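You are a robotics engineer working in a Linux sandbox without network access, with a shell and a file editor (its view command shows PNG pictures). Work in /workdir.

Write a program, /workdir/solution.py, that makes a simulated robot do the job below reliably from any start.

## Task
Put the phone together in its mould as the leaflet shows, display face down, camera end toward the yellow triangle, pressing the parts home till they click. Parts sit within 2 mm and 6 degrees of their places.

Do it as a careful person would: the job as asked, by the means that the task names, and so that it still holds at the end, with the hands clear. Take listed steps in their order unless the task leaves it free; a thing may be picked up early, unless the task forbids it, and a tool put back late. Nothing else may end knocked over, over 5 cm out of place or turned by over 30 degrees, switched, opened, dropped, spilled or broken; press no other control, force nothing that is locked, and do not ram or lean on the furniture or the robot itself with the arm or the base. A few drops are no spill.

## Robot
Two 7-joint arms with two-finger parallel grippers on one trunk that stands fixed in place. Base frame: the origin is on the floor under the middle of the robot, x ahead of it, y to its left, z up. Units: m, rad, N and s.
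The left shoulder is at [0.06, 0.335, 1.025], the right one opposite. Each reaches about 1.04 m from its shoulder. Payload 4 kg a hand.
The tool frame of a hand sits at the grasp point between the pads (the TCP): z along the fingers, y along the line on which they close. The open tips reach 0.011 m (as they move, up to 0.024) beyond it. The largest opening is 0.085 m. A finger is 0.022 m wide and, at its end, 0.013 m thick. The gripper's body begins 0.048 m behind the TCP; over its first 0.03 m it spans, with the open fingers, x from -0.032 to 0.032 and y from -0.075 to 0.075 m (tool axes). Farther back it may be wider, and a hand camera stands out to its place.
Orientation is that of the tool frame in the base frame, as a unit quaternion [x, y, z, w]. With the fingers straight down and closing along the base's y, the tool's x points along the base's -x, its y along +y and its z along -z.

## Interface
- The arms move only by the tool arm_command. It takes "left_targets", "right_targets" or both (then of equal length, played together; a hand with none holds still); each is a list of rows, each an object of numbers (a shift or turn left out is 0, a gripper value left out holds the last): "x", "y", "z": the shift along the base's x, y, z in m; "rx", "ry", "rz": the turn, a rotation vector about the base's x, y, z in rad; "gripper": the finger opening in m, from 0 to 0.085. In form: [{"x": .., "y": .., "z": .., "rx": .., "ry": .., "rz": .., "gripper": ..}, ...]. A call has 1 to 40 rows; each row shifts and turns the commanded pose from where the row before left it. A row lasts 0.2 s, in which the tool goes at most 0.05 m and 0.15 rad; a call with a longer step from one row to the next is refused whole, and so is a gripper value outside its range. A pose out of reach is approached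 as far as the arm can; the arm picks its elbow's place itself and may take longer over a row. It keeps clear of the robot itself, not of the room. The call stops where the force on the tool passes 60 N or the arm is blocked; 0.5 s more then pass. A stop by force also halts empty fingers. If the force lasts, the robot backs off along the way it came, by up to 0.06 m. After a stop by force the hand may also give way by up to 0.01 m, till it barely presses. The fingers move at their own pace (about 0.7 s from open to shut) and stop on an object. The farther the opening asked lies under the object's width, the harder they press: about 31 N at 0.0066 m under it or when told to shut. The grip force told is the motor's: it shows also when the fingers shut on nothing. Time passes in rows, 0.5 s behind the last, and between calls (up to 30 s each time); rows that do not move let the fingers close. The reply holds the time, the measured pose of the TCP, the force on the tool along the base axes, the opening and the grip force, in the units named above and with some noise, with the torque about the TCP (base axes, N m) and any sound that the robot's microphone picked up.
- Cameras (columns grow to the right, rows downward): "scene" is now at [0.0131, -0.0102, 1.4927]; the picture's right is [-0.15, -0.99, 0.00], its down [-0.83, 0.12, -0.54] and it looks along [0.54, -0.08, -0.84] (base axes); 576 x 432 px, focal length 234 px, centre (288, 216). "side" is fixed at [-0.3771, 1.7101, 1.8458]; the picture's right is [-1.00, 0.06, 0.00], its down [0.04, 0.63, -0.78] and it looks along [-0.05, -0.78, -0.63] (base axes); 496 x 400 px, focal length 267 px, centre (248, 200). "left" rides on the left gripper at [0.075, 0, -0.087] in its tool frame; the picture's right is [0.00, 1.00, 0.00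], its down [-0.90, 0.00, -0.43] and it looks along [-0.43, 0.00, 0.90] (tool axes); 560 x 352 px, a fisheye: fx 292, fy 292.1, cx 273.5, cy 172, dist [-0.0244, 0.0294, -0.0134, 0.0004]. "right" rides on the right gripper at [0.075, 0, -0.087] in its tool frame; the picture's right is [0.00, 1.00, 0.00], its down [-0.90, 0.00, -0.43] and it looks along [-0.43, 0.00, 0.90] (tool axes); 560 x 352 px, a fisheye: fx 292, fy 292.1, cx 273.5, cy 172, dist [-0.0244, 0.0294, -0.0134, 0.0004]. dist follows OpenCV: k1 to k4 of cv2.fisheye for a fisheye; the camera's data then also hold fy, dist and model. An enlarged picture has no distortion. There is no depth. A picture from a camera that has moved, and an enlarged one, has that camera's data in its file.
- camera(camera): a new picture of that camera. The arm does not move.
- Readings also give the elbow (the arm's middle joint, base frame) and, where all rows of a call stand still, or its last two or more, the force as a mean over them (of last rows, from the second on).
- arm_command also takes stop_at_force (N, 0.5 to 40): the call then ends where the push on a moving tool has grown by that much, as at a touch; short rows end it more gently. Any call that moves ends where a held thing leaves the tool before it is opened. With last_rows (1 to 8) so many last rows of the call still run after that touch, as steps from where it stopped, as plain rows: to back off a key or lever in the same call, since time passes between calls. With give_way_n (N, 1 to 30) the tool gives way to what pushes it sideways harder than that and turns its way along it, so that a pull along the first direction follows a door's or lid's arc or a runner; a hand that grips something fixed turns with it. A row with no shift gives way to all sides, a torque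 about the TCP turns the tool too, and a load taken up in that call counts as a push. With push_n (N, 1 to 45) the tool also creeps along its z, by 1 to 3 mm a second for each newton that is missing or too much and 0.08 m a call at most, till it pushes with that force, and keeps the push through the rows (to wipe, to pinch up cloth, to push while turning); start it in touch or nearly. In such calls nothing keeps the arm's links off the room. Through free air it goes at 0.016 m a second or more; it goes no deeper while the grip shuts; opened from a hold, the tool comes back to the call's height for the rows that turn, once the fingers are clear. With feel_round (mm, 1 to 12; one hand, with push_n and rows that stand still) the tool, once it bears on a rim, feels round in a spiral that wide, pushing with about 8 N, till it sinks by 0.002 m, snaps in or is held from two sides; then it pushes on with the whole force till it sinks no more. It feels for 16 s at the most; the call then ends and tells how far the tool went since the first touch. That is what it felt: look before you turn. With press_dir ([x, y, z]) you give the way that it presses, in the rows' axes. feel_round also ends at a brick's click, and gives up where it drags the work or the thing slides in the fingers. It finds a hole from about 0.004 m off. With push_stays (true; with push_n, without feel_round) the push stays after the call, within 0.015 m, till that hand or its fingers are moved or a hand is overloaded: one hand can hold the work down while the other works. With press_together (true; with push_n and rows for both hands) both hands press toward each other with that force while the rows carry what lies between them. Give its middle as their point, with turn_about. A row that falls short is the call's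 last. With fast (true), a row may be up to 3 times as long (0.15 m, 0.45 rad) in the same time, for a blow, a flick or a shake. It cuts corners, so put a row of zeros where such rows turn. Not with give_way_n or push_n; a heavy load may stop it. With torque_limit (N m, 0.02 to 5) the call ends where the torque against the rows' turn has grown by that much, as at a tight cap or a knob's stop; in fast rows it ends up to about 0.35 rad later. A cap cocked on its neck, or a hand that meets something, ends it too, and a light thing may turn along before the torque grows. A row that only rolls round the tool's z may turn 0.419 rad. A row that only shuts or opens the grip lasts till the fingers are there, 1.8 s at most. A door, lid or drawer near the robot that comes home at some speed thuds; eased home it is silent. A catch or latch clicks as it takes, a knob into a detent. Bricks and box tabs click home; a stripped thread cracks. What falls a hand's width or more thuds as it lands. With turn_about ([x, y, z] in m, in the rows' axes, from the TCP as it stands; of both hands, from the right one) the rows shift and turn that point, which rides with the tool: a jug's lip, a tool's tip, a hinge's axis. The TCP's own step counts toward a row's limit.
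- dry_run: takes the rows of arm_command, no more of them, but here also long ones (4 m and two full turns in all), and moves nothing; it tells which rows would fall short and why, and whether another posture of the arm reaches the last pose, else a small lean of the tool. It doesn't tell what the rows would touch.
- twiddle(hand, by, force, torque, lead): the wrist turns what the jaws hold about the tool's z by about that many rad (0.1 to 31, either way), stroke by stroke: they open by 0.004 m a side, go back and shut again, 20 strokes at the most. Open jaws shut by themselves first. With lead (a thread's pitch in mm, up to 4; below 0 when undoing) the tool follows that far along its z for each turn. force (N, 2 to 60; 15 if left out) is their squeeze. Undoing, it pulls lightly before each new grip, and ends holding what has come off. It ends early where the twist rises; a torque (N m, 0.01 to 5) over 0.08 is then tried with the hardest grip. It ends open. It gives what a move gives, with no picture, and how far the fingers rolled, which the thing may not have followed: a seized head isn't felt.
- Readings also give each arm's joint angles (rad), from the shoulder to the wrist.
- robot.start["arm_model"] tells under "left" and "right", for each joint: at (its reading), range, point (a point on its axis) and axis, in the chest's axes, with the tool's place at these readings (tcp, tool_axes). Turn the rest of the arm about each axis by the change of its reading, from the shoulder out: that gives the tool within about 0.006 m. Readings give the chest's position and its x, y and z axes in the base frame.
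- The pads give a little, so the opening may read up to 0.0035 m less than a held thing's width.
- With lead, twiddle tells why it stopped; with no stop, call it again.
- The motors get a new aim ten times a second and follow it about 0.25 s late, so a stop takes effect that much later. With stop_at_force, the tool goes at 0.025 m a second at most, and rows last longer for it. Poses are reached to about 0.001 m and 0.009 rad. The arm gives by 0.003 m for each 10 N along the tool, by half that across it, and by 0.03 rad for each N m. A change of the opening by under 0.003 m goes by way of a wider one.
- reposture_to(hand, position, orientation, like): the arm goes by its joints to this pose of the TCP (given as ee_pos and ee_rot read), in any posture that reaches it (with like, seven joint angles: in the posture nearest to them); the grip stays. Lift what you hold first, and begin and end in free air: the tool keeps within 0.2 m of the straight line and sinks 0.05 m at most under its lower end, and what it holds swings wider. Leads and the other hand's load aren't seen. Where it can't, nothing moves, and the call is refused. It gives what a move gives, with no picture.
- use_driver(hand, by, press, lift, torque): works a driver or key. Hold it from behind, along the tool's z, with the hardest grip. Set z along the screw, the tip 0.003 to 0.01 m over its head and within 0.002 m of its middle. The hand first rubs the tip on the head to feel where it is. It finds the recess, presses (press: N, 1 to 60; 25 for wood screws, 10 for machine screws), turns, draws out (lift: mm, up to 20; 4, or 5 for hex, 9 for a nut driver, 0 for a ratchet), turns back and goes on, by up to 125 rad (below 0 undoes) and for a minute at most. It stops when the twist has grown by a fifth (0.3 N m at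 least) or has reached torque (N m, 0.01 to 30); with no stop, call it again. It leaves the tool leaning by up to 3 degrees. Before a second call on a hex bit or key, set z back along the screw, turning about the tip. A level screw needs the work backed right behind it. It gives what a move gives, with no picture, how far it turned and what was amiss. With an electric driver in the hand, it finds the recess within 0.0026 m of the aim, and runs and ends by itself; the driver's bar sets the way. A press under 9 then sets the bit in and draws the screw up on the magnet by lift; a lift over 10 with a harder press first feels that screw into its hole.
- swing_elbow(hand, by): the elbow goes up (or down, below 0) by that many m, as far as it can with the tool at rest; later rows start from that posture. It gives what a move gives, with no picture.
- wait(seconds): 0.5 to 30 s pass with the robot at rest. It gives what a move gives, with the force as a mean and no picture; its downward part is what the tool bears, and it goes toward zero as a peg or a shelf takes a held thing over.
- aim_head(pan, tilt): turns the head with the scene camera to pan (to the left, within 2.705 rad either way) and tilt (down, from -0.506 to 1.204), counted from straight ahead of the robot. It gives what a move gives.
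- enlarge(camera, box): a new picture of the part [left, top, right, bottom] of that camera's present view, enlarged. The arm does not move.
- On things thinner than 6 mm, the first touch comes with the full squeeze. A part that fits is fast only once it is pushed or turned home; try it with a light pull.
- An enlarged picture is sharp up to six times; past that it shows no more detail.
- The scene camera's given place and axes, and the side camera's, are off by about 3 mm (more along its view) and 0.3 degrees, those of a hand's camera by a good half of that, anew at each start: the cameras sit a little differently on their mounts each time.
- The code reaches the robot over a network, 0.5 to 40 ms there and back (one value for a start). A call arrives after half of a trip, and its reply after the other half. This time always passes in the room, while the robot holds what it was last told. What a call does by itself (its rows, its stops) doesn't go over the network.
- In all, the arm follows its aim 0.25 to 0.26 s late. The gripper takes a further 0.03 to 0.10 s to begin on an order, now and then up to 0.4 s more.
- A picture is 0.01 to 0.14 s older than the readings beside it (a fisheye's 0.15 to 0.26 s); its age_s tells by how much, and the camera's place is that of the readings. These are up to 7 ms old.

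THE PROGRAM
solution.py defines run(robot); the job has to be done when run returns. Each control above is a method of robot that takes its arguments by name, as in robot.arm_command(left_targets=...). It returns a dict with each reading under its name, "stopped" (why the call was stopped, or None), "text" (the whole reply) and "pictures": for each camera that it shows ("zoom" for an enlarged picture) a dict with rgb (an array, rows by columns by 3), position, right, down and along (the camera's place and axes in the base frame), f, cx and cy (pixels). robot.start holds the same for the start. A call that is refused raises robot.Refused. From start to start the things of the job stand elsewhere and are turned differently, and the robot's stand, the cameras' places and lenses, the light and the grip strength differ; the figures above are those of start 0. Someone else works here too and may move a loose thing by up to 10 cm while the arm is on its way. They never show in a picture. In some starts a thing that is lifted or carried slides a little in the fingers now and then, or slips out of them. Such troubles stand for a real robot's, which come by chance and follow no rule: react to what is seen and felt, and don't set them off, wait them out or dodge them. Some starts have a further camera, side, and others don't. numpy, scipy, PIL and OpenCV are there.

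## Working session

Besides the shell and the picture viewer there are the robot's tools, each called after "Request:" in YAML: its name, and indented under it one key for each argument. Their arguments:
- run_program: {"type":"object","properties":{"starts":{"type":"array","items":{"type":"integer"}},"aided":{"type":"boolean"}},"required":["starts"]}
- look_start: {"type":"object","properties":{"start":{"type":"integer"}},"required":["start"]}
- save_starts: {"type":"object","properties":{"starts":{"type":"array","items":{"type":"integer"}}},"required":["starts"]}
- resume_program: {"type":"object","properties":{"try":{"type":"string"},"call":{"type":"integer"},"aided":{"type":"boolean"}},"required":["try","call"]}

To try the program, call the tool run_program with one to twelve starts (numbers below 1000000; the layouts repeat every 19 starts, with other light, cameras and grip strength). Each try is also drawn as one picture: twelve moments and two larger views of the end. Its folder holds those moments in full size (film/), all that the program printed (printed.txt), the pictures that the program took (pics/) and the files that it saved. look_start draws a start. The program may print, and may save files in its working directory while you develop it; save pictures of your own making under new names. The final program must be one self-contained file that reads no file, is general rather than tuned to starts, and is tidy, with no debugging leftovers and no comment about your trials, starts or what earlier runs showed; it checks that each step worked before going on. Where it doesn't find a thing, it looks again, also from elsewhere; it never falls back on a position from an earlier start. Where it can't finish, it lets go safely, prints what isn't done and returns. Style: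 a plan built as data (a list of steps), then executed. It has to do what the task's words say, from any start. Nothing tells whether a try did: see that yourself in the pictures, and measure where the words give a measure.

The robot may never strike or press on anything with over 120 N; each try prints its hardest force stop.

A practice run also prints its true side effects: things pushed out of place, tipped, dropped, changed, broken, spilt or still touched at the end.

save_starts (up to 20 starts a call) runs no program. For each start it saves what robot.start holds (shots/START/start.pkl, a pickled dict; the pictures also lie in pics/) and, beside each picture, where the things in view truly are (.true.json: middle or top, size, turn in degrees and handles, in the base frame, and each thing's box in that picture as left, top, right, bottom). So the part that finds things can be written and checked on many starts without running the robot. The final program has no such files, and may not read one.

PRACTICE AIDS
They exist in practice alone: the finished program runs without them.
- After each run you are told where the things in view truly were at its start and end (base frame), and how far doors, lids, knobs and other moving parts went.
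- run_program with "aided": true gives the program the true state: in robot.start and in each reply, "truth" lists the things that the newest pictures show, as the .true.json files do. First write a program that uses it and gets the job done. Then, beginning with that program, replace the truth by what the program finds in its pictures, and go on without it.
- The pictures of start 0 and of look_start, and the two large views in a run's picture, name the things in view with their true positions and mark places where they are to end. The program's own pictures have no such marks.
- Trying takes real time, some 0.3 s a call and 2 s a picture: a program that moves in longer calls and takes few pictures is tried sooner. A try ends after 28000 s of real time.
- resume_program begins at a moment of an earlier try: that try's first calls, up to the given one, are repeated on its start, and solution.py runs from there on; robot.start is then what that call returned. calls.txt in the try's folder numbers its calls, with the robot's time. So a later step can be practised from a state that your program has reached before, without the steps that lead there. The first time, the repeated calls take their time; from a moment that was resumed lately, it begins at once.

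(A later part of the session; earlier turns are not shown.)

```bash
cd /workdir; cat src/d_job.py
```

```text
# ------------------------------------------------------------------ the plan

# A grip or a press names a place on the part (x, y) and whether the fingers close along its x or its y.
# A grip adds the height of the fingertips over the part's underside, the width between the pads and
# how much wider they come down; one that leans holds the part by the pads' lowest corners.
Grip = namedtuple("Grip", "along x y tip width lean gap", defaults=[0, 5])
Press = namedtuple("Press", "along x y lean", defaults=[0])
Way = namedtuple("Way", "worth bite grip tool opening")
Shove = namedtuple("Shove", "worth start shift")
Guess = namedtuple("Guess", "score step hand view pose ground")


class Step(namedtuple("Step", "part host seat symmetry grip catch force press roll spin", defaults=[0, 0])):
    """One part of the leaflet. One that clicks rests on its catch, that much over its seat, till it is pressed.

    Roll and spin tell how a part that has fallen lies.
    """

    @property
    def shape(self):
        turn = rigid(turn=(self.roll, 0, 0)) @ pose(yaw=self.spin)
        return tumbled(SHAPES[self.part], turn) if self.roll else SHAPES[self.part]

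    def tumbles(self):
        """A small part on its back and on those sides that can bear it, each with the grip that turns it over."""
        if bounds(self.shape)[-1, :2].min() > 15:
            return
        for roll, quarter in [(np.pi, 0)] + [(np.pi / 2, k) for k in range(4 // (self.symmetry or 4))]:
            lying = self._replace(roll=roll, spin=quarter * np.pi / 2, symmetry=self.symmetry if roll == np.pi else 1)
            half_width, half_length, height = bounds(lying.shape)[-1]
            if half_length > 0.108 * height:
                yield lying._replace(grip=Grip("x", 0, 0, max(height / 2 - 6, 0), 2 * half_width, LEAN))


PLAN = [
    Step("display", "mould", (0, 0, 0), 1, Grip("x", 0, 0, -2, 60), 0, 6, Press("x", 0, 0)),
    Step("middle frame", "display", (0, 0, 2.5), 1, Grip("x", 0, 0, -2, 60), 1.2, 14, Press("x", 0, -7)),
    Step("selfie camera", "middle frame", (14.5, 56, 3.5), 4, Grip("x", 0, 0, 0.2, 10), 0, 7, Press("x", 0, 0)),
    Step("earpiece", "middle frame", (0, 56, 3.5), 2, Grip("y", -3, 0, 0.6, 10), 0, 7, Press("y", -3, 0)),
    Step("main board", "middle frame", (0, 36.75, 3.5), 1, Grip("x", 0, -1, -2.4, 54), 1.2, 9, Press("y", 2, 0)),
    Step("wide camera", "main board", (-4.9, 38.9, 4.8), 4, Grip("x", 0, 0, -0.3, 9.8), 1.2, 7, Press("y", 0, 0)),
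    Step("main camera", "main board", (-18.8, 38.9, 4.6), 4, Grip("y", -3.2, 0, 0.2, 12.8), 1.2, 7, Press("y", -3, 0)),
    Step("board cover", "main board", (15.1, 40.2, 5.8), 1, Grip("y", 0.5, 0, -1.2, 16.4), 1.2, 7, Press("y", 0.5, 0)),
    Step("vibration motor", "middle frame", (22.3, -44, 3.5), 0, Grip("x", 0, 0, 0.4, 9.2), 0, 7, Press("x", 0, 0)),
    Step("charging board", "middle frame", (7.2, -50.1, 3.9), 1, Grip("x", 0, -10.5, 0.6, 8.8), 1.2, 9, Press("x", 0, -5)),
    Step("loudspeaker", "middle frame", (-12.2, -50.1, 3.9), 1, Grip("y", 0, 0, 1, 21.4), 1.2, 9, Press("y", 0, 0)),
    Step("port cover", "charging board", (7.2, -54.4, 4.8), 2, Grip("y", 1.5, 0, 0.5, 13), 1.2, 9, Press("x", 0, 0)),
    Step("battery", "middle frame", (0, -7.4, 3.9), 1, Grip("x", 0, 0, 0.8, 44), 1.2, 10, Press("x", -5, 0)),
    Step("link cable", "middle frame", (9.85, -7.5, 5.8), 1, Grip("x", 0, 0, -0.8, 11), 1.2, 9, Press("x", 0, 0)),
    Step("back", "middle frame", (0, 0, 3.5), 1, Grip("x", 0, 0, 2, 60), 1.2, 25, Press("x", 0, 0)),
    Step("lens cover", "back", (-12.35, 38.9, 10.4), 1, Grip("y", 0, 0, -1.2, 18), 1.2, 9, Press("y", 0, 0)),
]
SPARE_GRIPS = {"charging board": [Grip("y", x, -7.35, 0.6, 7.1, gap=2) for x in (-8, -4, 0, 4, 8)]}
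SEATS = {"mould": (0, 0, 0), **{step.part: step.seat for step in PLAN}}

BENCH = 758      # rough height of the mould's bed, to aim the first looks
STAND = -5       # the parts' stands, over the bed
MAT_TOP = -13
TABLE = slab(2000, 2000, -18, WOOD)
LEVELS = (STAND, MAT_TOP, height_of(TABLE))
GROUNDS = (MAT, WOOD, METAL, FLOOR, TEAL)
TRIES = 12       # for each part
ROUNDS = 5       # of pressing and centring in each try
CLEAR = 24       # the fingertips cross the bench this high over the bed
SQUEEZE = 4      # the fingers are sent this far inside a part's width
BITE = 1.95      # the pads ride over an edge that reaches less far up them
LEAN = 0.72      # of a grip with the pads' corners
GIVE = 0.02      # how far the pads sink into what they touch, for each newton


# ------------------------------------------------------------------ the work


def better(plain, other, margin):
    """The plainer of two fits, unless the other is clearly better."""
    return other if other.support > plain.support + margin else plain


def locate(view, shape, guess, span, turn, ground=MAT):
    """Find a level shape near a guess in one view. Gives how well its colours match, and the fit of its edges."""
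    score, frame = candidates(view, shape, guess[:3, 3], span, yaw_range(shape, yaw_of(guess), turn), ground)[0]
    frame = sweep([view], shape, frame, (1.6, 1.6, 0, 0, 0, 1.4))
    return score, refine([view], shape, frame, (2, 2, 0, 0, 0, 2))


def merit(located):
    score, fit = located[:2]
    return score + fit.support


def likeliest(lyings, overviews, span, yaw, turn, grounds, count):
    """The places in the overviews that look most like a part that lies in one of these ways."""
    found = [Guess(score, lying, hand, view, frame, ground)
             for lying, (hand, point, view), ground in itertools.product(lyings, overviews, grounds)
             for yaws in [yaw_range(lying.shape, yaw, min(turn, np.pi / (lying.symmetry or 100)))]
             for score, frame in candidates(view, lying.shape, point, span, yaws, ground, count)]
    places = []
    for guess in sorted(found, key=lambda guess: -guess.score):
        if guess.score > 0.3 and all(np.linalg.norm((guess.pose - other.pose)[:2, 3]) > 12 for other in places):
            places.append(guess)
    return places[:count]


def check_identity(step, view, frame, ground):
    """Make sure that a view shows no other part better, nor this part lying another way."""
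    own_merit = merit(locate(view, step.shape, frame, 4, 0.1, ground))
    own, = (other for other in PLAN if other.part == step.part)
    favour = 0.05 if own.shape[0].colour == MIRROR else 0.2     # for lying face up
    rivals = [(other, favour * (bool(other.roll) - bool(step.roll))) for other in (own, *own.tumbles())
              if (other.roll, other.spin) != (step.roll, step.spin)]
    if own_merit < 1.4 or step.roll:
        rivals += [(other, 0.3 * (not step.roll)) for other in PLAN
                   if other is not own and 0.6 < radius_of(other.shape) / radius_of(step.shape) < 1.7]
    for other, margin in rivals:
        if merit(locate(view, other.shape, frame, 6, np.pi, ground)) > max(own_merit + margin, 1.35):
            raise Trouble(f"what was seen is the {other.part}" + " fallen over" * bool(other.roll))


def triangulate(views, frames, shape):
    """Lift or lower the poses that two views found on one level till they meet. Gives the pose and the gap left."""
    tops = [carry(frame, (0, 0, height_of(shape) / 2)) for frame in frames]
    slopes = [(top - view.camera[:3, 3]) / (top - view.camera[:3, 3])[2] for top, view in zip(tops, views)]
    apart = slopes[0] - slopes[1]
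    lift = (tops[1] - tops[0])[:2] @ apart[:2] / (apart @ apart)
    return pose(*slopes[1] * lift) @ frames[1], np.linalg.norm((tops[1] - tops[0] - lift * apart)[:2])


def headroom(things, tool, width, opening):
    """How far a tool has to rise for its fingers, at any gap from width to opening, to clear these things."""
    side = PAD_WIDTH / 2 + 0.3
    profile = ([(-side, up) for up in (36, 22, 12, 5)] + [(x, 0) for x in np.linspace(-side, side, 5)]
               + [(side, up) for up in (5, 12, 22, 36)])
    faces = [carry(tool, [(x, sign * y, tip_reach(width) - back - up)
                          for x, up in strip for y in (width / 2 - 0.4, opening / 2 + depth)])
             for sign in (-1, 1) for depth, back in ((PAD_DEPTH, 0), (14, 6)) for strip in zip(profile, profile[1:])]
    return max(highest(things, face) + 0.5 - face[:, 2].min() for face in faces)


def bite_of(flanks, tool, grip):
    """How far up the pads a part reaches, on the side where it reaches less."""
    x, y, z = carry(inverse(tool), flanks).T
    between = abs(x) < PAD_WIDTH / 2 - (0.1 if grip.lean else 2)
    return min(np.max(tip_reach(grip.width) - z, where=between & (abs(y - sign * grip.width / 2) < 1.6), initial=0)
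               for sign in (-1, 1))


def other_grips(flanks):
    """Grips all along the sides of a part, given by points on its edges."""
    for along, across, lengthwise in (("x", 0, 1), ("y", 1, 0)):
        half = np.abs(flanks[:, lengthwise]).max() + 5
        for offset in np.linspace(-half, half, 1 + 2 * int(half / 3)):
            between = flanks[np.abs(flanks[:, lengthwise] - offset) < 9]
            low, high = between[:, across].min(), between[:, across].max()
            place = np.roll(((low + high) / 2, offset), across)
            for lean in (0, LEAN, -LEAN) if abs(offset) < half - 7 else (0,):
                if high - low < 78:
                    yield Grip(along, *place, between[:, 2].min() - 2, high - low, lean)


def likeness(tool, other):
    """How much a grip that failed speaks against another: a little if it leans alike, more if it is the same."""
    same = np.abs(tool - other)[:3, :3].max() < 0.3 and np.linalg.norm((tool - other)[:2, 3]) < 7
    return 0.3 * (tool[:3, 2] @ other[:3, 2] > 0.95) + 0.5 * same


def route(start, goal, stops, toll):
    """The stops on the cheapest way between two points, where toll(points) is the price of a millimetre there."""
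    nodes = np.vstack([start, goal, *stops])
    legs = nodes[None] - nodes[:, None]
    price = sum(toll(nodes[:, None] + share * legs) for share in np.linspace(0.02, 0.98, 25)) / 25
    before = shortest_path(price * np.linalg.norm(legs, axis=-1) + 20, indices=0, return_predecessors=True)[1]
    way = [before[1]]
    while way[0]:
        way.insert(0, before[way[0]])
    return nodes[way[1:]]


class Work:
    """What is known of the bench, and the things that the hands do on it."""

    def __init__(self, robot):
        self.robot = robot
        self.hands = [Hand(robot, "left"), Hand(robot, "right")]
        self.hand = self.hands[0]
        self.moulds, self.homes, self.mats, self.grains = {}, {}, [], {}
        self.built, self.play = ["mould"], {"mould": np.eye(4)}
        self.last_seen, self.lying, self.held, self.failed = None, None, None, []

    @property
    def mould(self):
        return self.moulds[self.hand.name]

    @property
    def level(self):
        return self.mould[2, 3] + CLEAR

    def use(self, hand):
        if hand is not self.hand:
            self.hand.park()
            self.hand = hand

    def scene(self, origin=(0, 0, 0), without=None):
        """The mould with what is built so far, counted from a place in it."""
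        return [p for name in self.built if name != without
                for p in moved(SHAPES[name], pose(*np.subtract(SEATS[name], origin)))]

    def waiting(self, step):
        """The other parts that still lie on their stands, with their poses in the mould's frame."""
        return {name: home for name, home in self.homes.items() if name != step.part and name not in self.built}

    def clutter(self, step):
        """All that stands on the bench but this part, in the mould's frame."""
        return (TABLE + self.mats + self.scene()
                + [p for name, home in self.homes.items() for p in moved(stand_of(SHAPES[name]), home)]
                + [p for name, home in self.waiting(step).items() for p in moved(SHAPES[name], home)])

    def home_of(self, step):
        """Where a part is set down: on its stand or, if it has fallen over, where its mat has most room."""
        if not step.roll:
            return self.mould @ self.homes[step.part]
        mat = np.float32(max(self.mats, key=lambda p: -self.hand.side * p.outline[0, 0]).outline)
        things = [np.float32(p.outline) for p in self.clutter(step) if p.high > MAT_TOP]
        half = bounds(step.shape)[-1, 1]

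        def room(spot):
            wrist = carry(self.mould, (spot[0], spot[1] - 260, 100))
            cramped = np.linalg.norm(wrist - self.hand.shoulder) < 310
            far = not self.hand.reaches(upright(self.mould @ pose(*spot, 40), 0))
            ends = [(spot[0], spot[1] + along) for along in (-half, 0, half)]
            inside = min(cv2.pointPolygonTest(mat, end, True) for end in ends)
            beside = -max(cv2.pointPolygonTest(thing, end, True) for thing in things for end in ends)
            return min(inside, beside) - 100 * (cramped or far)

        spots = itertools.product(*(np.arange(low, high, 8.0) for low, high in zip(mat.min(0), mat.max(0))))
        return self.mould @ pose(*max(spots, key=room), MAT_TOP)

    def seat_of(self, step):
        """Where a part belongs, given how the part that takes it lies."""
        return self.mould @ self.play[step.host] @ pose(*step.seat)

    def fingers_at(self, place, z, opening, *frames, flips=(0, np.pi)):
        """The tool's pose at a place on a part. It leans or turns round as it must to reach the part at all frames."""
        turn = self.hand.side * np.pi / 2 * (place.along == "y")
        corner = pose(y=np.sign(place.lean) * PAD_WIDTH / 2)
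        for flip, lean in itertools.product(flips, [place.lean] if place.lean else LEANS):
            leaning = pose(place.x, place.y, z, turn) @ rigid(turn=(lean, 0, 0)) @ corner
            grasp = upright(leaning @ pose(yaw=flip), opening)
            if all(self.hand.reaches(frame @ grasp) for frame in frames):
                return frames[0] @ grasp
        raise Trouble("the arm does not reach there")

    def beside(self, tool, frame, side):
        """A second viewpoint on a part: on that side of the first, unless the other is easier to reach."""
        sides = [tool @ pose(-45, 55 * sign, -20) for sign in (side, -side)]
        if not self.hand.reaches(sides[0]):
            sides.sort(key=lambda other: np.linalg.norm(other[:3, 3] - self.hand.shoulder))
        return self.hand.reachable(sides[0], frame[:3, 3])

    # finding the mould

    def prepare(self):
        for hand in self.hands:
            hand.unwind()
        for guess in self.mould_guesses():
            try:
                overviews = []
                for hand in self.hands:
                    self.use(hand)
                    guess = self.moulds[hand.name] = self.measure_mould(guess)
                    overviews += self.survey_board()
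                return self.map_parts(overviews)
            except Trouble as trouble:
                print("mould:", trouble)
        raise Trouble("the mould was not found")

    def mould_guesses(self):
        shape = SHAPES["mould"]
< truncated lines 278-516 >
...rget)
        over = raised(target, way.bite + 2.5)
        hand.travel(over, max(self.level, frame[2, 3] + 20), way.opening)
        if np.abs(hand.miss(over)[0][:2]).max() > 0.9:
            hand.settle(over, 0.7, 0.03)
        hand.feel(raised(target, 1), 4)
        for attempt in range(3):
            if hand.settle(target, 0.4, 0.012) > max(way.bite - 1.3, 1.5):
                raise Trouble("the fingers met something on the way down")
            before = hand.tool
            hand.grip(grip.width - SQUEEZE)
            if abs(hand.tool[2, 3] - before[2, 3]) < 0.45 or hand.push > 2.5 or attempt == 2:
                break
            hand.grip(way.opening)
        askew = turn_of(inverse(target) @ hand.tool)[2]
        held = inverse(hand.tool) @ frame @ pose(grip.x, grip.y, 0, -askew) @ pose(-grip.x, -grip.y)
        if abs(hand.opening - grip.width) > 1.4 + 1.6 * abs(grip.lean) + 0.3 * grip.width * tilt_of(frame) ** 2:
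            hand.grip(hand.opening + 5)
            raise Trouble("the fingers did not close on it")
        held[1, 3] -= carry(held, (grip.x, grip.y, 0))[1]
        self.held, lowest = held, min(hand.tips[2], *carry(frame, bounds(step.shape))[:, 2])
        hand.move(raised(hand.tool, 4), stride=2)
        hand.move(raised(hand.tool, self.level - lowest - 4), stride=8)
        self.in_hand(step)
        self.failed.pop()

    def transport(self, step, target):
        """Bring the held part to a pose of the tool, going round the parts that wait rather than over them."""
        hand, shape = self.hand, step.shape
        start, goal = ((inverse(self.mould) @ tool @ self.held)[:2, 3] for tool in (hand.tool, target))
        above = raised(target, max(self.level - carry(target, (0, 0, tip_reach(step.grip.width)))[2], 0))
        near = [(inverse(home), bounds(SHAPES[name])[-1, :2] + bounds(shape, 9)[-1, :2])
                for name, home in self.waiting(step).items() if home[0, 3] * hand.side < 0]

        def at(point):
            return pose(*self.mould[:3, :2] @ (point - goal)) @ above

        def toll(points):
            return 1 + 8 * sum((np.abs(points @ to[:2, :2].T + to[:2, 3]) < size).all(-1) for to, size in near)

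        corners = np.array([start, goal] + [home[:2, 3] for home in self.homes.values() if home[0, 3] * hand.side < 0])
        grid = itertools.product(*(np.arange(low, high, 12) for low, high in zip(corners.min(0), corners.max(0))))
        for point in route(start, goal, [point for point in grid if hand.reaches(at(point))], toll):
            hand.move(at(point), stride=25)
        hand.travel(target, self.level, stride=25)

    def put_back(self, step):
        """Set the held part on its stand, or on the mat if it has fallen over."""
        hand, home = self.hand, self.home_of(step)
        self.transport(step, raised(home, 18) @ inverse(self.unrolled(step)))
        self.in_hand(step)
        target = raised(home, 0.8) @ inverse(self.unrolled(step))
        hand.feel(raised(target, 1.5), 3, 2.5)
        hand.settle(target, 0.5, 0.02)
        hand.grip(hand.opening + 3)
        self.last_seen, self.held = home, None
        hand.move(raised(hand.tool, 9), stride=3)

    def turn_over(self, step):
        """Swing the hand till the held part shows its face, or tips onto it, and let it go over the mat."""
        hand, spot = self.hand, self.home_of(step)
        lean = min(step.roll - LEAN, 1.22)
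        above = upright(spot @ pose(0, 10, 60, np.pi), step.grip.width)
        target = upright(spot @ pose(0, 10, 0, np.pi) @ rigid(turn=(-lean, 0, 0)), step.grip.width)
        undersides = [carry(target, [(-49, 0, -76), (-PAD_WIDTH / 2, 0, tip_reach(step.grip.width))])[:, 2] - (15, 0),
                      carry(target @ self.held, bounds(step.shape))[:, 2]]
        target = raised(target, spot[2, 3] + 3 - np.concatenate(undersides).min())
        hand.travel(above, self.level + 25, stride=25)
        hand.move(raised(target, 25), stride=25)
        hand.feel(target, 4, 3)
        hand.grip(hand.opening + 6)
        self.last_seen, self.held = spot, None
        hand.move(raised(hand.tool, 35), stride=8)
        hand.move(above)
        hand.unwind()

    def let_go(self, step):
        """After trouble: set a part that is still held down, and lift the hand clear."""
        hand = self.hand
        hand.rest()
        if self.held is not None:
            self.last_seen = hand.tool @ self.held
            if hand.reading("finger_force") > 4 and hand.opening > 3:
                try:
                    self.put_back(step)
                except Trouble:
                    self.last_seen = hand.tool @ self.held
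                    hand.feel(raised(hand.tool, -45), 3, 2.5)
                    hand.grip(hand.opening + 4)
        self.held = None
        hand.move(raised(hand.tool, max(self.level - hand.tips[2], 5)), stride=8)

    def in_hand(self, step, around=()):
        """Measure how the held part sits between the fingers. Gives the view."""
        hand, shape = self.hand, step.shape
        view = hand.look(carry(hand.tool @ self.held, bounds(shape, 16)))
        axes, frame = [0, 1, 2, 3, 4, 5] if step.grip.along == "x" else [1, 0, 2, 4, 3, 5], view.tool @ self.held
        slack = np.take((0.4, 0.4, 0.03, 0.03, 0.3, 0.002 * radius_of(shape)), axes)
        fit = refine([view], shape, frame, slack, around)
        slid = sweep([view], shape, frame, np.take((0.4, 8, 0, 0, 0.7, 0), axes), around)
        if not np.allclose(slid, frame):
            fit = better(fit, refine([view], shape, slid, slack, around), 0.1)
        if fit.support > 0.45:
            self.held = inverse(view.tool) @ fit.pose
        elif hand.reading("finger_force") < 4:
            raise Trouble("it is not between the fingers")
        return view

    def register(self, step, view, frame):
        """Measure where a part's host lies in a view, leaving out the pixels that the part covers."""
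        shape, seat, hidden = step.shape, SEATS[step.host], view.hidden.copy()
        view.hide(bounds(shape, 0.3), frame)
        around, start = self.scene(seat, step.host), self.mould @ self.play[step.host] @ pose(*seat)
        fit = refine([view], SHAPES[step.host], sweep([view], SHAPES[step.host], start, (1.2, 1.2, 0, 0, 0, 0), around),
                     (0.5, 0.5, 0, 0, 0, 0.3), around)
        view.hidden = hidden
        play = inverse(self.mould) @ fit.pose @ inverse(pose(*seat))
        if fit.support > 0.45 and np.abs(carry(play, seat) - seat).max() < 2.3:
            self.play[step.host] = play

    def unrolled(self, step):
        """The held part's pose, were it not rolled between the pads; it falls level as they open."""
        across = np.eye(3)["xy".index(step.grip.along)]
        rolled = self.held[:3, :3] @ across
        return self.held @ rigid(turn=np.cross(across, self.held[2, :3]) * -rolled[2])

    def drop_of(self, step):
        """How high over its seat a part has to be let go."""
        tool = pose(*step.seat) @ inverse(self.unrolled(step))
        return max(headroom(self.scene(), tool, step.grip.width, step.grip.width + 2), step.catch + 0.6)

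    def lay(self, step):
        """Carry the held part over its seat, line it up by sight, lower it and let go."""
        hand, height, spare, clicks = self.hand, 9, 0, self.hand.clicks
        within = 0.45 if step.host == "mould" else 0.22

        def over():
            return raised(self.seat_of(step), height) @ inverse(self.unrolled(step))

        self.transport(step, over())
        for attempt in range(5):
            view = self.in_hand(step, self.scene(np.add(step.seat, (0, 0, height))))
            self.register(step, view, view.tool @ self.held)
            if attempt and np.abs(hand.miss(over())[0][:2]).max() < within + 0.05 * attempt:
                break
            spare += 0.6 * hand.rubs
            height = self.drop_of(step) + spare
            if not attempt or hand.rubs:
                hand.move(raised(over(), 3 if hand.rubs else 2), stride=4)
            hand.settle(over(), within, max(within / radius_of(step.shape), 0.0035))
            if hand.clicks > clicks:
                break
        hand.grip(step.grip.width + 1.5)
        self.last_seen, self.held = self.seat_of(step), None
        hand.move(raised(hand.tool, 9), stride=3)

    def examine(self, step, loose):
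        """Look at a part at its seat; at a loose one, which may be tilted, also from the side. Gives its pose there."""
        hand, shape, around, views = self.hand, step.shape, self.scene(step.seat), []
        opening, turn = step.grip.width + 24, bool(step.symmetry)
        above = self.fingers_at(step.grip, height_of(shape) + 14, opening, self.seat_of(step))
        for viewpoint in (self.beside(above, self.seat_of(step), hand.side), above) if loose else (above,):
            hand.travel(viewpoint, self.mould[2, 3] + 14, opening)
            views.append(hand.look(carry(self.seat_of(step), bounds(shape, 16))))
        frame = self.seat_of(step)
        if loose:
            frame = sweep(views, shape, raised(frame, 1.4), (4, 4, 1.6, 1.4, 1.4, 1.4 * turn), around, 0.8)
        frame = sweep(views, shape, frame, (0.8, 0.8, 0.8, 0.7, 0.7, 0.7 * turn) if loose else (3, 3, 0, 0, 0, 2.1 * turn), around)
        self.register(step, views[-1], frame)
        fit = refine(views, shape, frame, (1, 1, 1, 1, 1, turn) if loose else (1, 1, 0.02, 0.1, 0.1, turn), around)
        if fit.support < 0.4:
            raise Trouble("it does not lie at its seat")
        return inverse(self.seat_of(step)) @ fit.pose

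    def centre(self, step, lies):
        """Pinch a part that has missed its seat, which squares it, and shift it over.

        One that hangs on a rib is taken a little beyond the middle, toward its low side, so that it drops in.
        """
        hand, grip, seat = self.hand, step.grip, self.seat_of(step)
        across = np.eye(3)["xy".index(grip.along)]
        along = np.array([1, 1, 0]) - across
        aim = np.append(-0.4 * np.sign(lies[2, :2]) * (np.abs(lies[2, :2]) > 0.06), 0)
        opening = grip.width + 3 + 2 * abs((lies[:3, 3] - aim) @ across) + PAD_WIDTH * abs(yaw_of(lies))
        target = self.fingers_at(grip, lies[2, 3] + grip.tip, grip.width, seat @ pose(*aim * across + lies[:3, 3] * along))
        target = raised(target, max(headroom(self.scene(), inverse(self.mould) @ target, grip.width, opening), 0))
        hand.travel(raised(target, 10), self.mould[2, 3] + 16, opening)
        hand.feel(raised(target, 1), 4)
        hand.settle(target, 0.25, 0.012)
        hand.grip(grip.width - SQUEEZE / 2)
        shift = seat[:3, :3] @ ((aim - lies[:3, 3]) * along)
        if aim @ along:
            hand.drag(shift)
        elif np.linalg.norm(shift) > 0.3:
            hand.settle(pose(*shift) @ target, 0.22, 0.012)
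        hand.grip(grip.width + 1.5)
        hand.move(raised(hand.tool, 9), stride=3)

    def press(self, step, force):
        """Press on a part's seat with the shut fingertips. Gives how proud the part still stands."""
        hand, spot, seat = self.hand, step.press, self.seat_of(step)
        pads = carry(pose(spot.x, spot.y, 0, np.pi / 2 * (spot.along == "y")),
                     at_height(outline(-PAD_DEPTH, PAD_DEPTH, -PAD_WIDTH / 2, PAD_WIDTH / 2), 0))
        top = max(highest(step.shape, pads), highest(self.scene(step.seat), pads))
        target = self.fingers_at(spot, top, 0, seat)
        hand.travel(raised(target, 12), seat[2, 3] + top + 12, 0)
        hand.grip(0)
        if hand.feel(raised(target, 3.2), 4, 3):
            hand.settle(raised(target, 3), 0.6, 0.02)
        hand.bear(force, 6, 1.3)
        proud = hand.tips[2] + GIVE * hand.push - seat[2, 3] - top
        hand.move(raised(hand.tool, 12), stride=3)
        return proud

    def fasten(self, step):
        """Press a part that lies at its seat home, till height, sight and sound agree that it is."""
        for attempt in range(ROUNDS):
            proud = self.press(step, step.force + min(attempt, 2))
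            silent = bool(step.catch) and self.hand.clicks <= self.hand.pops
            loose = proud > 0.7 or silent and (attempt < 2 or proud > 0.3)
            lies = self.examine(step, loose)
            shift, turn = np.hypot(*lies[:2, 3]), abs(yaw_of(lies))
            if not loose and shift < 1.3 and turn < 0.075:
                return lies
            if not loose or shift > 0.45 or turn > 0.03 or tilt_of(lies) > 0.06:
                self.centre(step, lies)
        raise Trouble("it does not go home")

    def at_seat(self, step, frame):
        """Whether a part lies so near its seat that pinching and pressing should bring it home."""
        lies = inverse(self.seat_of(step)) @ frame
        return np.hypot(*lies[:2, 3]) < 3 and lies[2, 3] < 3 and (not step.symmetry or abs(yaw_of(lies)) * radius_of(step.shape) < 2)

    def install(self, step):
        self.last_seen, self.lying, self.failed, stuck = None, step, [], False
        for hand in self.hands:
            hand.clicks = hand.pops = 0
        for attempt in range(TRIES):
            taken, frame = self.find(step)
            if step.part not in self.homes or not attempt and abs(frame[2, 3] - self.mould[2, 3] - STAND) < 1:
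                self.homes[step.part] = levelled(inverse(self.mould) @ frame)
            try:
                if stuck or taken.roll or not self.at_seat(step, frame):
                    stuck, self.hand.clicks, self.hand.pops = False, 0, 0
                    way = self.ways(taken, frame)[0]
                    if way.worth < 0.3 and self.make_room(taken, frame, way.worth):
                        continue
                    usual, taken = way.grip is taken.grip, taken._replace(grip=way.grip)
                    self.pick(taken, frame, way)
                    if not usual:
                        self.put_back(taken)
                        continue
                    if taken.roll:
                        self.turn_over(taken)
                        self.lying = step
                        continue
                    self.lay(step)
                stuck = True
                lies = self.fasten(step)
                self.play[step.part] = inverse(self.mould) @ self.seat_of(step) @ pose(*lies[:2, 3], 0, yaw_of(lies)) @ inverse(pose(*step.seat))
                self.built.append(step.part)
                return
            except Trouble as trouble:
                print(f"{step.part}: {trouble}")
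                self.let_go(taken)
        raise Trouble(f"the {step.part} could not be put in")


def run(robot):
    work = Work(robot)
    try:
        work.prepare()
        for step in PLAN:
            work.install(step)
    except (Trouble, robot.Refused) as trouble:
        print(f"Stopped: {trouble}.")
    with suppress(Trouble):
        work.hand.park()
    missing = [step.part for step in PLAN if step.part not in work.built]
    print("Not put in: " + ", ".join(missing) if missing else "The phone is put together.")
```

```bash
cd /workdir; sed -n 275,520p src/d_job.py
```

```text
    def mould_guesses(self):
        shape = SHAPES["mould"]
        for pan in (0, 0.4, -0.4):
            self.robot.aim_head(pan=pan, tilt=0.94)
            rows, columns = self.robot.start["pictures"]["scene"]["rgb"].shape[:2]
            box = [int(size * share) for share in (0.34, 0.66) for size in (columns, rows)]
            picture = self.robot.enlarge(camera="scene", box=box)["pictures"]["zoom"]
            view = View(picture, camera_pose(picture))
            middle = view.camera[:3, 3] + view.camera[:3, 2] * (BENCH - view.camera[2, 3]) / view.camera[2, 2]
            for _, guess in candidates(view, shape, middle, 260, yaw_range(shape, -np.pi / 2, 0.7), WOOD, 2):
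                yield guess

    def measure_mould(self, guess):
        """Touch the bed for its height, then fit the mould and the camera's seat on the hand to several views."""
        hand, shape, views, fits = self.hand, SHAPES["mould"], [], []
        for heading, lean, y, distance in ((0, 0.45, 0, 215), (0, 0.8, 10, 215), (0, 0.55, 50, 150), (1, 0.55, 50, 150), (1, 0.75, -30, 215),
                                           (1, 0.3, 0, 260), (1.6, 0.55, 0, 180)):
            hand.aim(carry(guess, (0, y, 0)), yaw_of(guess) + heading * hand.side * np.pi / 2, lean, distance, guess[2, 3] + 30)
            views.append(hand.look(carry(guess, outline(-40, 40, -75, 95) @ np.eye(2, 3))))
            if not fits:
                guess = self.touch_bed(locate(views[0], shape, guess, 30, 0.12, WOOD)[1])
            fits.append(locate(views[-1], shape, guess, 15, 0.06, WOOD)[1])
            guess = fits[0].pose
        corners, mount = bounds(shape) * 0.6, MOUNT

        def apply(numbers):
            return shaken(mount, numbers[:6], 150), shaken(guess, (*numbers[6:8], 0, 0, 0, numbers[8]), 70)

        def seen_at(numbers):
            seat, mould = apply(numbers)
            return [inverse(view.tool @ seat) @ mould for view in views]

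        def misses(numbers):
            return np.concatenate([(view.pixels(carry(seen, corners)) - view.project(corners, fit.pose)).ravel() * fit.support
                                   for view, fit, seen in zip(views, fits, seen_at(numbers))] + [numbers[:6]])

        mount, guess = apply(least_squares(misses, np.zeros(9), loss="soft_l1", f_scale=2).x)
        for reaches in ((2, 1.5, 1), (1, 0.7, 0.5, 0.4)):
            for view in views:
                view.camera = view.tool @ mount
            numbers, support = align(views, [visible_edges(view, shape, guess) for view in views], seen_at,
                                     (1.5, 1.5, 1.5, 0.6, 0.6, 0.6, 5, 5, 5), reaches)
            mount, guess = apply(numbers)
        if support < 0.55:
            raise Trouble("its edges do not fit the pictures")
        hand.mount = mount
        return guess

    def touch_bed(self, fit):
        if fit.support < 0.35:
            raise Trouble("it is not where it seemed to be")
        hand = self.hand
        hand.travel(upright(raised(fit.pose, 20), 0), fit.pose[2, 3] + 30, 0)
        if hand.feel(upright(raised(fit.pose, -12), 0), 1, 3):
            raise Trouble("its bed was not felt")
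        heights = []
        for force in (4, 6, 8):
            hand.bear(force, 3, 1.1)
            hand.rest()
            heights.append(hand.tips[2] + GIVE * hand.push)
        return raised(fit.pose, np.mean(heights) - fit.pose[2, 3])

    # finding a part

    def survey(self, points, turn=0):
        """Overviews of the bench round these points."""
        overviews = []
        for point in points:
            self.hand.aim(point, yaw_of(self.mould) + turn * self.hand.side, 0.45, 270, self.level + 40)
            overviews.append((self.hand, point, self.hand.look(point + outline(-105, 105, -105, 105) @ np.eye(2, 3))))
        return overviews

    def beside_mould(self, *places):
        """Points on the hand's own side of the mould."""
        return [carry(self.mould, (-out * self.hand.side, y, STAND)) for out, y in places]

    def survey_board(self):
        return self.survey(self.beside_mould((145, -45), (145, 85)))

    def map_parts(self, overviews):
        """Note where each part waits, and from that where the mats lie."""
        for step in PLAN:
            found = [(*locate(guess.view, step.shape, guess.pose, 4, 0.1), guess.hand)
                     for guess in likeliest([step], overviews, 110, yaw_of(self.mould), 0.25, [MAT], 2)]
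            for _, fit, hand in sorted(found, key=merit):
                self.homes[step.part] = inverse(self.moulds[hand.name]) @ fit.pose
        for hand in self.hands:
            homes = {name: home for name, home in self.homes.items() if home[0, 3] * hand.side < 0}
            self.mats += mat_of(homes) if homes else []

    def guesses(self, step):
        """Where and how a part may lie: first as it was, then ever farther away."""
        yaw, tumbles = yaw_of(self.mould), list(step.tumbles())
        if self.last_seen is None and step.part in self.homes:
            hand = self.hands[int(self.homes[step.part][0, 3] > 0)]
            yield Guess(1, step, hand, None, self.moulds[hand.name] @ self.homes[step.part], MAT)
        for turn in (0, 1.3) if self.last_seen is not None else ():
            near = self.survey([np.append(self.last_seen[:2, 3], self.mould[2, 3] + STAND)], turn)
            yield from likeliest([self.lying], near, 45, yaw_of(self.last_seen), 0.5, GROUNDS, 2)
            yield from likeliest([step], near, 110, yaw, np.pi, GROUNDS, 2)
            yield from likeliest(tumbles, near, 70, yaw, np.pi, GROUNDS, 2)
        for hand in sorted(self.hands, key=lambda other: other is not self.hand):
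            self.use(hand)
            around = self.survey_board() + self.survey(self.beside_mould((0, 0), (60, 150), (60, -120), (270, 20)))
            yield from likeliest([step], around, 110, yaw, np.pi, GROUNDS, 3)
            yield from likeliest(tumbles, around, 110, yaw, np.pi, GROUNDS[:2], 2)

    def sight(self, step, guess, ground):
        """Look at a part from the side and from just above it. Gives the views and the level pose that they agree on."""
        hand, shape, grip = self.hand, step.shape, step.grip._replace(lean=0)
        views, frames, opening = [], [], grip.width + 12
        level = max(self.level, guess[2, 3] + 26)
        turns = (0, np.pi) if step.symmetry == 1 and self.last_seen is not None else (0,)
        for aside in (True, False):
            away = yaw_of(guess) - yaw_of(self.mould) - 0.9 * hand.side
            above = self.fingers_at(grip, level - guess[2, 3], opening, guess @ pose(yaw=wrap(away, np.pi) - away))
            inward = 1 if carry(inverse(above), self.mould[:3, 3])[1] > 0 else -1
            hand.travel(self.beside(above, guess, inward) if aside else above, level, opening)
            views.append(hand.look(carry(guess, bounds(shape, 14))))
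            score, fit = max((locate(views[-1], shape, guess @ pose(yaw=turn), 18, 0.15, ground) for turn in turns), key=merit)
            if score < 0.35:
                raise Trouble("it is not where it was seen")
            guess = fit.pose
            frames.append(guess)
        return views, *triangulate(views, frames, shape)

    def inspect(self, step, guess, ground):
        """Measure how a part lies."""
        shape = step.shape
        views, frame, gap = self.sight(step, guess, ground)
        if 4 < abs(frame[2, 3] - guess[2, 3]) < 30 and gap < 6:
            views, frame, gap = self.sight(step, frame, ground)
        if gap > 6 or not -22 < frame[2, 3] - self.mould[2, 3] < 25:
            raise Trouble("the views of it do not agree")
        check_identity(step, views[-1], frame, ground)
        fit = refine(views, shape, frame, (2, 2, 2, 0, 0, 2))
        if fit.support < 0.62 or self.last_seen is not None:
            leans = radius_of(shape) * np.minimum(0.65, 12 / bounds(shape)[-1, 1::-1])
            frame = sweep(views, shape, frame, (3, 3, 3, *leans, 1.75 * bool(step.symmetry)), grain=1)
            frame = sweep(views, shape, frame, (0.8, 0.8, 0.8, 1.4, 1.4, 0.7 * bool(step.symmetry)))
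            fit = better(fit, refine(views, shape, frame, (1, 1, 1, 1, 1, bool(step.symmetry))), 0.05)
        if fit.support < 0.5:
            raise Trouble("its edges do not fit the pictures")
        lies, things = inverse(self.mould) @ fit.pose, self.clutter(step)
        rise = max(highest([thing for thing in things if thing.high < lies[2, 3] + p.low + 2.4],
                           carry(lies, at_height(p.outline, 0))) - p.low for p in shape) - lies[2, 3]
        if rise < -2.4:
            rise = min(np.subtract(LEVELS, lies[2, 3]), key=abs)
        if abs(rise) < 2.4 and tilt_of(fit.pose) * radius_of(shape) < 1:
            ray = carry(fit.pose, (0, 0, height_of(shape))) - views[1].camera[:3, 3]
            fit = refine(views[1:], shape, pose(*ray * rise / ray[2]) @ levelled(fit.pose), (2, 2, 0, 0, 0, 2))
        return self.oriented(step, fit.pose)

    def oriented(self, step, frame):
        """Of the poses in which a part looks the same, take the one most in line with the kit."""
        grain = self.grains.setdefault(self.hand.name, yaw_of(frame))
        turn = yaw_of(frame) - grain
        return frame @ pose(yaw=(wrap(turn, 2 * np.pi / step.symmetry) if step.symmetry else 0) - turn)

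    def find(self, step):
        """Gives the step as its part lies, and the part's pose."""
        for guess in self.guesses(step):
            self.use(guess.hand)
            try:
                self.last_seen = self.inspect(guess.step, self.oriented(guess.step, guess.pose), guess.ground)
                self.lying = guess.step
                return self.lying, self.last_seen
            except Trouble as trouble:
                print(f"{step.part}: {trouble}")
                self.last_seen = guess.pose if self.last_seen is None else self.last_seen
        raise Trouble(f"the {step.part} was not found")

    # moving a part

    def ways(self, step, frame):
        """The ways to take a part where it lies, best first. The tips go down till they just press on what is there."""
        shape, local = step.shape, inverse(self.mould)
        flanks, ways = carry(frame, flanks_of(shape)), []
        area = carry(local @ frame, bounds(shape, 40))
        home = self.home_of(step)
        at_home = np.linalg.norm((frame - home)[:3, 3]) < 2.5 and tilt_of(frame) < 0.05 and not step.roll
        things = TABLE if at_home else [p for p in self.clutter(step) if highest([p], area) > -np.inf]
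        choices = [(step.grip, frame @ pose(yaw=turn)) for turn in (0, np.pi)[:1 + (step.roll == np.pi)]]
        choices += [(grip, frame) for grip in SPARE_GRIPS.get(step.part, []) if not step.roll]
        choices += [(grip, basis) for basis in (frame, levelled(frame))[:1 + (tilt_of(frame) > 0.05)]
                    for grip in other_grips(carry(inverse(basis), flanks))]
        for grip, basis in choices:
            usual = grip is step.grip
            later = home if not usual else frame if step.roll else self.seat_of(step)
            try:
                tool = self.fingers_at(grip, grip.tip, grip.width, basis, later @ inverse(frame) @ basis,
                                       flips=(0,) if usual and step.roll else (0, np.pi))
            except Trouble:
                continue
            opening = grip.width + grip.gap + 3 * (at_home and usual)
            rise = max(headroom(things, local @ tool, grip.width, opening) - 0.5, 0)
            bite = bite_of(flanks, raised(tool, rise), grip)
            worth = (min(bite, 3) - 3 * (bite < BITE) + (1.2 if usual else -1.5 * abs(grip.lean))
                     - sum(likeness(tool, other) for other in self.failed) - 0.015 * np.hypot(grip.x, grip.y))
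            ways.append(Way(worth, bite, grip, raised(tool, max(rise - 0.8, 0)), opening))
        if not ways:
            raise Trouble("the arm does not reach it")
        return sorted(ways, key=lambda way: -way.worth)

    def shoves(self, step, frame):
        """The ways to push a part over free, level ground with the shut fingers, whose flat side squares it."""
        lies, things, corners = levelled(inverse(self.mould) @ frame), self.clutter(step), bounds(step.shape)
        for heading, distance in itertools.product(np.arange(12) * np.pi / 6, (10, 20, 32, 46, 62)):
            line, askew = pose(*lies[:3, 3], heading), yaw_of(lies) - heading
            goal = line @ pose(distance, yaw=askew - wrap(askew, np.pi / 2))
            rear = [carry(inverse(line) @ at, corners)[:, 0].min() - PAD_DEPTH for at in (lies, goal)]
            path = [line @ pose(x) for x in np.linspace(rear[0] - 2, rear[1], 4)]
            grounds = [highest(things, np.vstack([carry(lies, corners), carry(goal, corners)])),
                       highest(things, carry(goal, corners / 8))]
            if (np.abs(np.subtract(grounds, lies[2, 3])).max() < 1
                    and all(headroom(things, upright(at, 0), 0, 0) < 1.2 for at in path)):
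                with suppress(Trouble):
                    start = self.fingers_at(Press("x", 0, 0), 0, 0, self.mould @ path[0], self.mould @ path[-1])
                    worth = self.ways(step, self.mould @ goal)[0].worth - 0.01 * distance
                    yield Shove(worth, start, self.mould[:3, :3] @ (path[-1] - path[0])[:3, 3])

    def make_room(self, step, frame, worth):
        """Push a part to where a grip of more worth can take it. Gives whether there is such a place."""
        hand, shove = self.hand, max(self.shoves(step, frame), key=lambda shove: shove.worth, default=None)
        if shove is None or shove.worth < worth + 0.5:
            return False
        hand.travel(raised(shove.start, 8), self.level, 0)
        hand.grip(0)
        hand.settle(raised(shove.start, 8), 0.7, 0.03)
        hand.feel(raised(shove.start, 0.5), 3, 2)
        if hand.miss(shove.start)[0][2] < -2:
            raise Trouble("the fingers met something on the way down")
        hand.slide(shove.shift)
        self.last_seen = pose(*shove.shift) @ self.last_seen
        hand.move(pose(*-1.5 * shove.shift / np.linalg.norm(shove.shift)) @ raised(hand.tool, 12), stride=3)
        return True

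    def pick(self, step, frame, way):
        """Take a part and lift it."""
        hand, grip, target = self.hand, way.grip, way.tool
        self.failed.append(target)
        over = raised(target, way.bite + 2.5)
        hand.travel(over, max(self.level, frame[2, 3] + 20), way.opening)
        if np.abs(hand.miss(over)[0][:2]).max() > 0.9:
            hand.settle(over, 0.7, 0.03)
```

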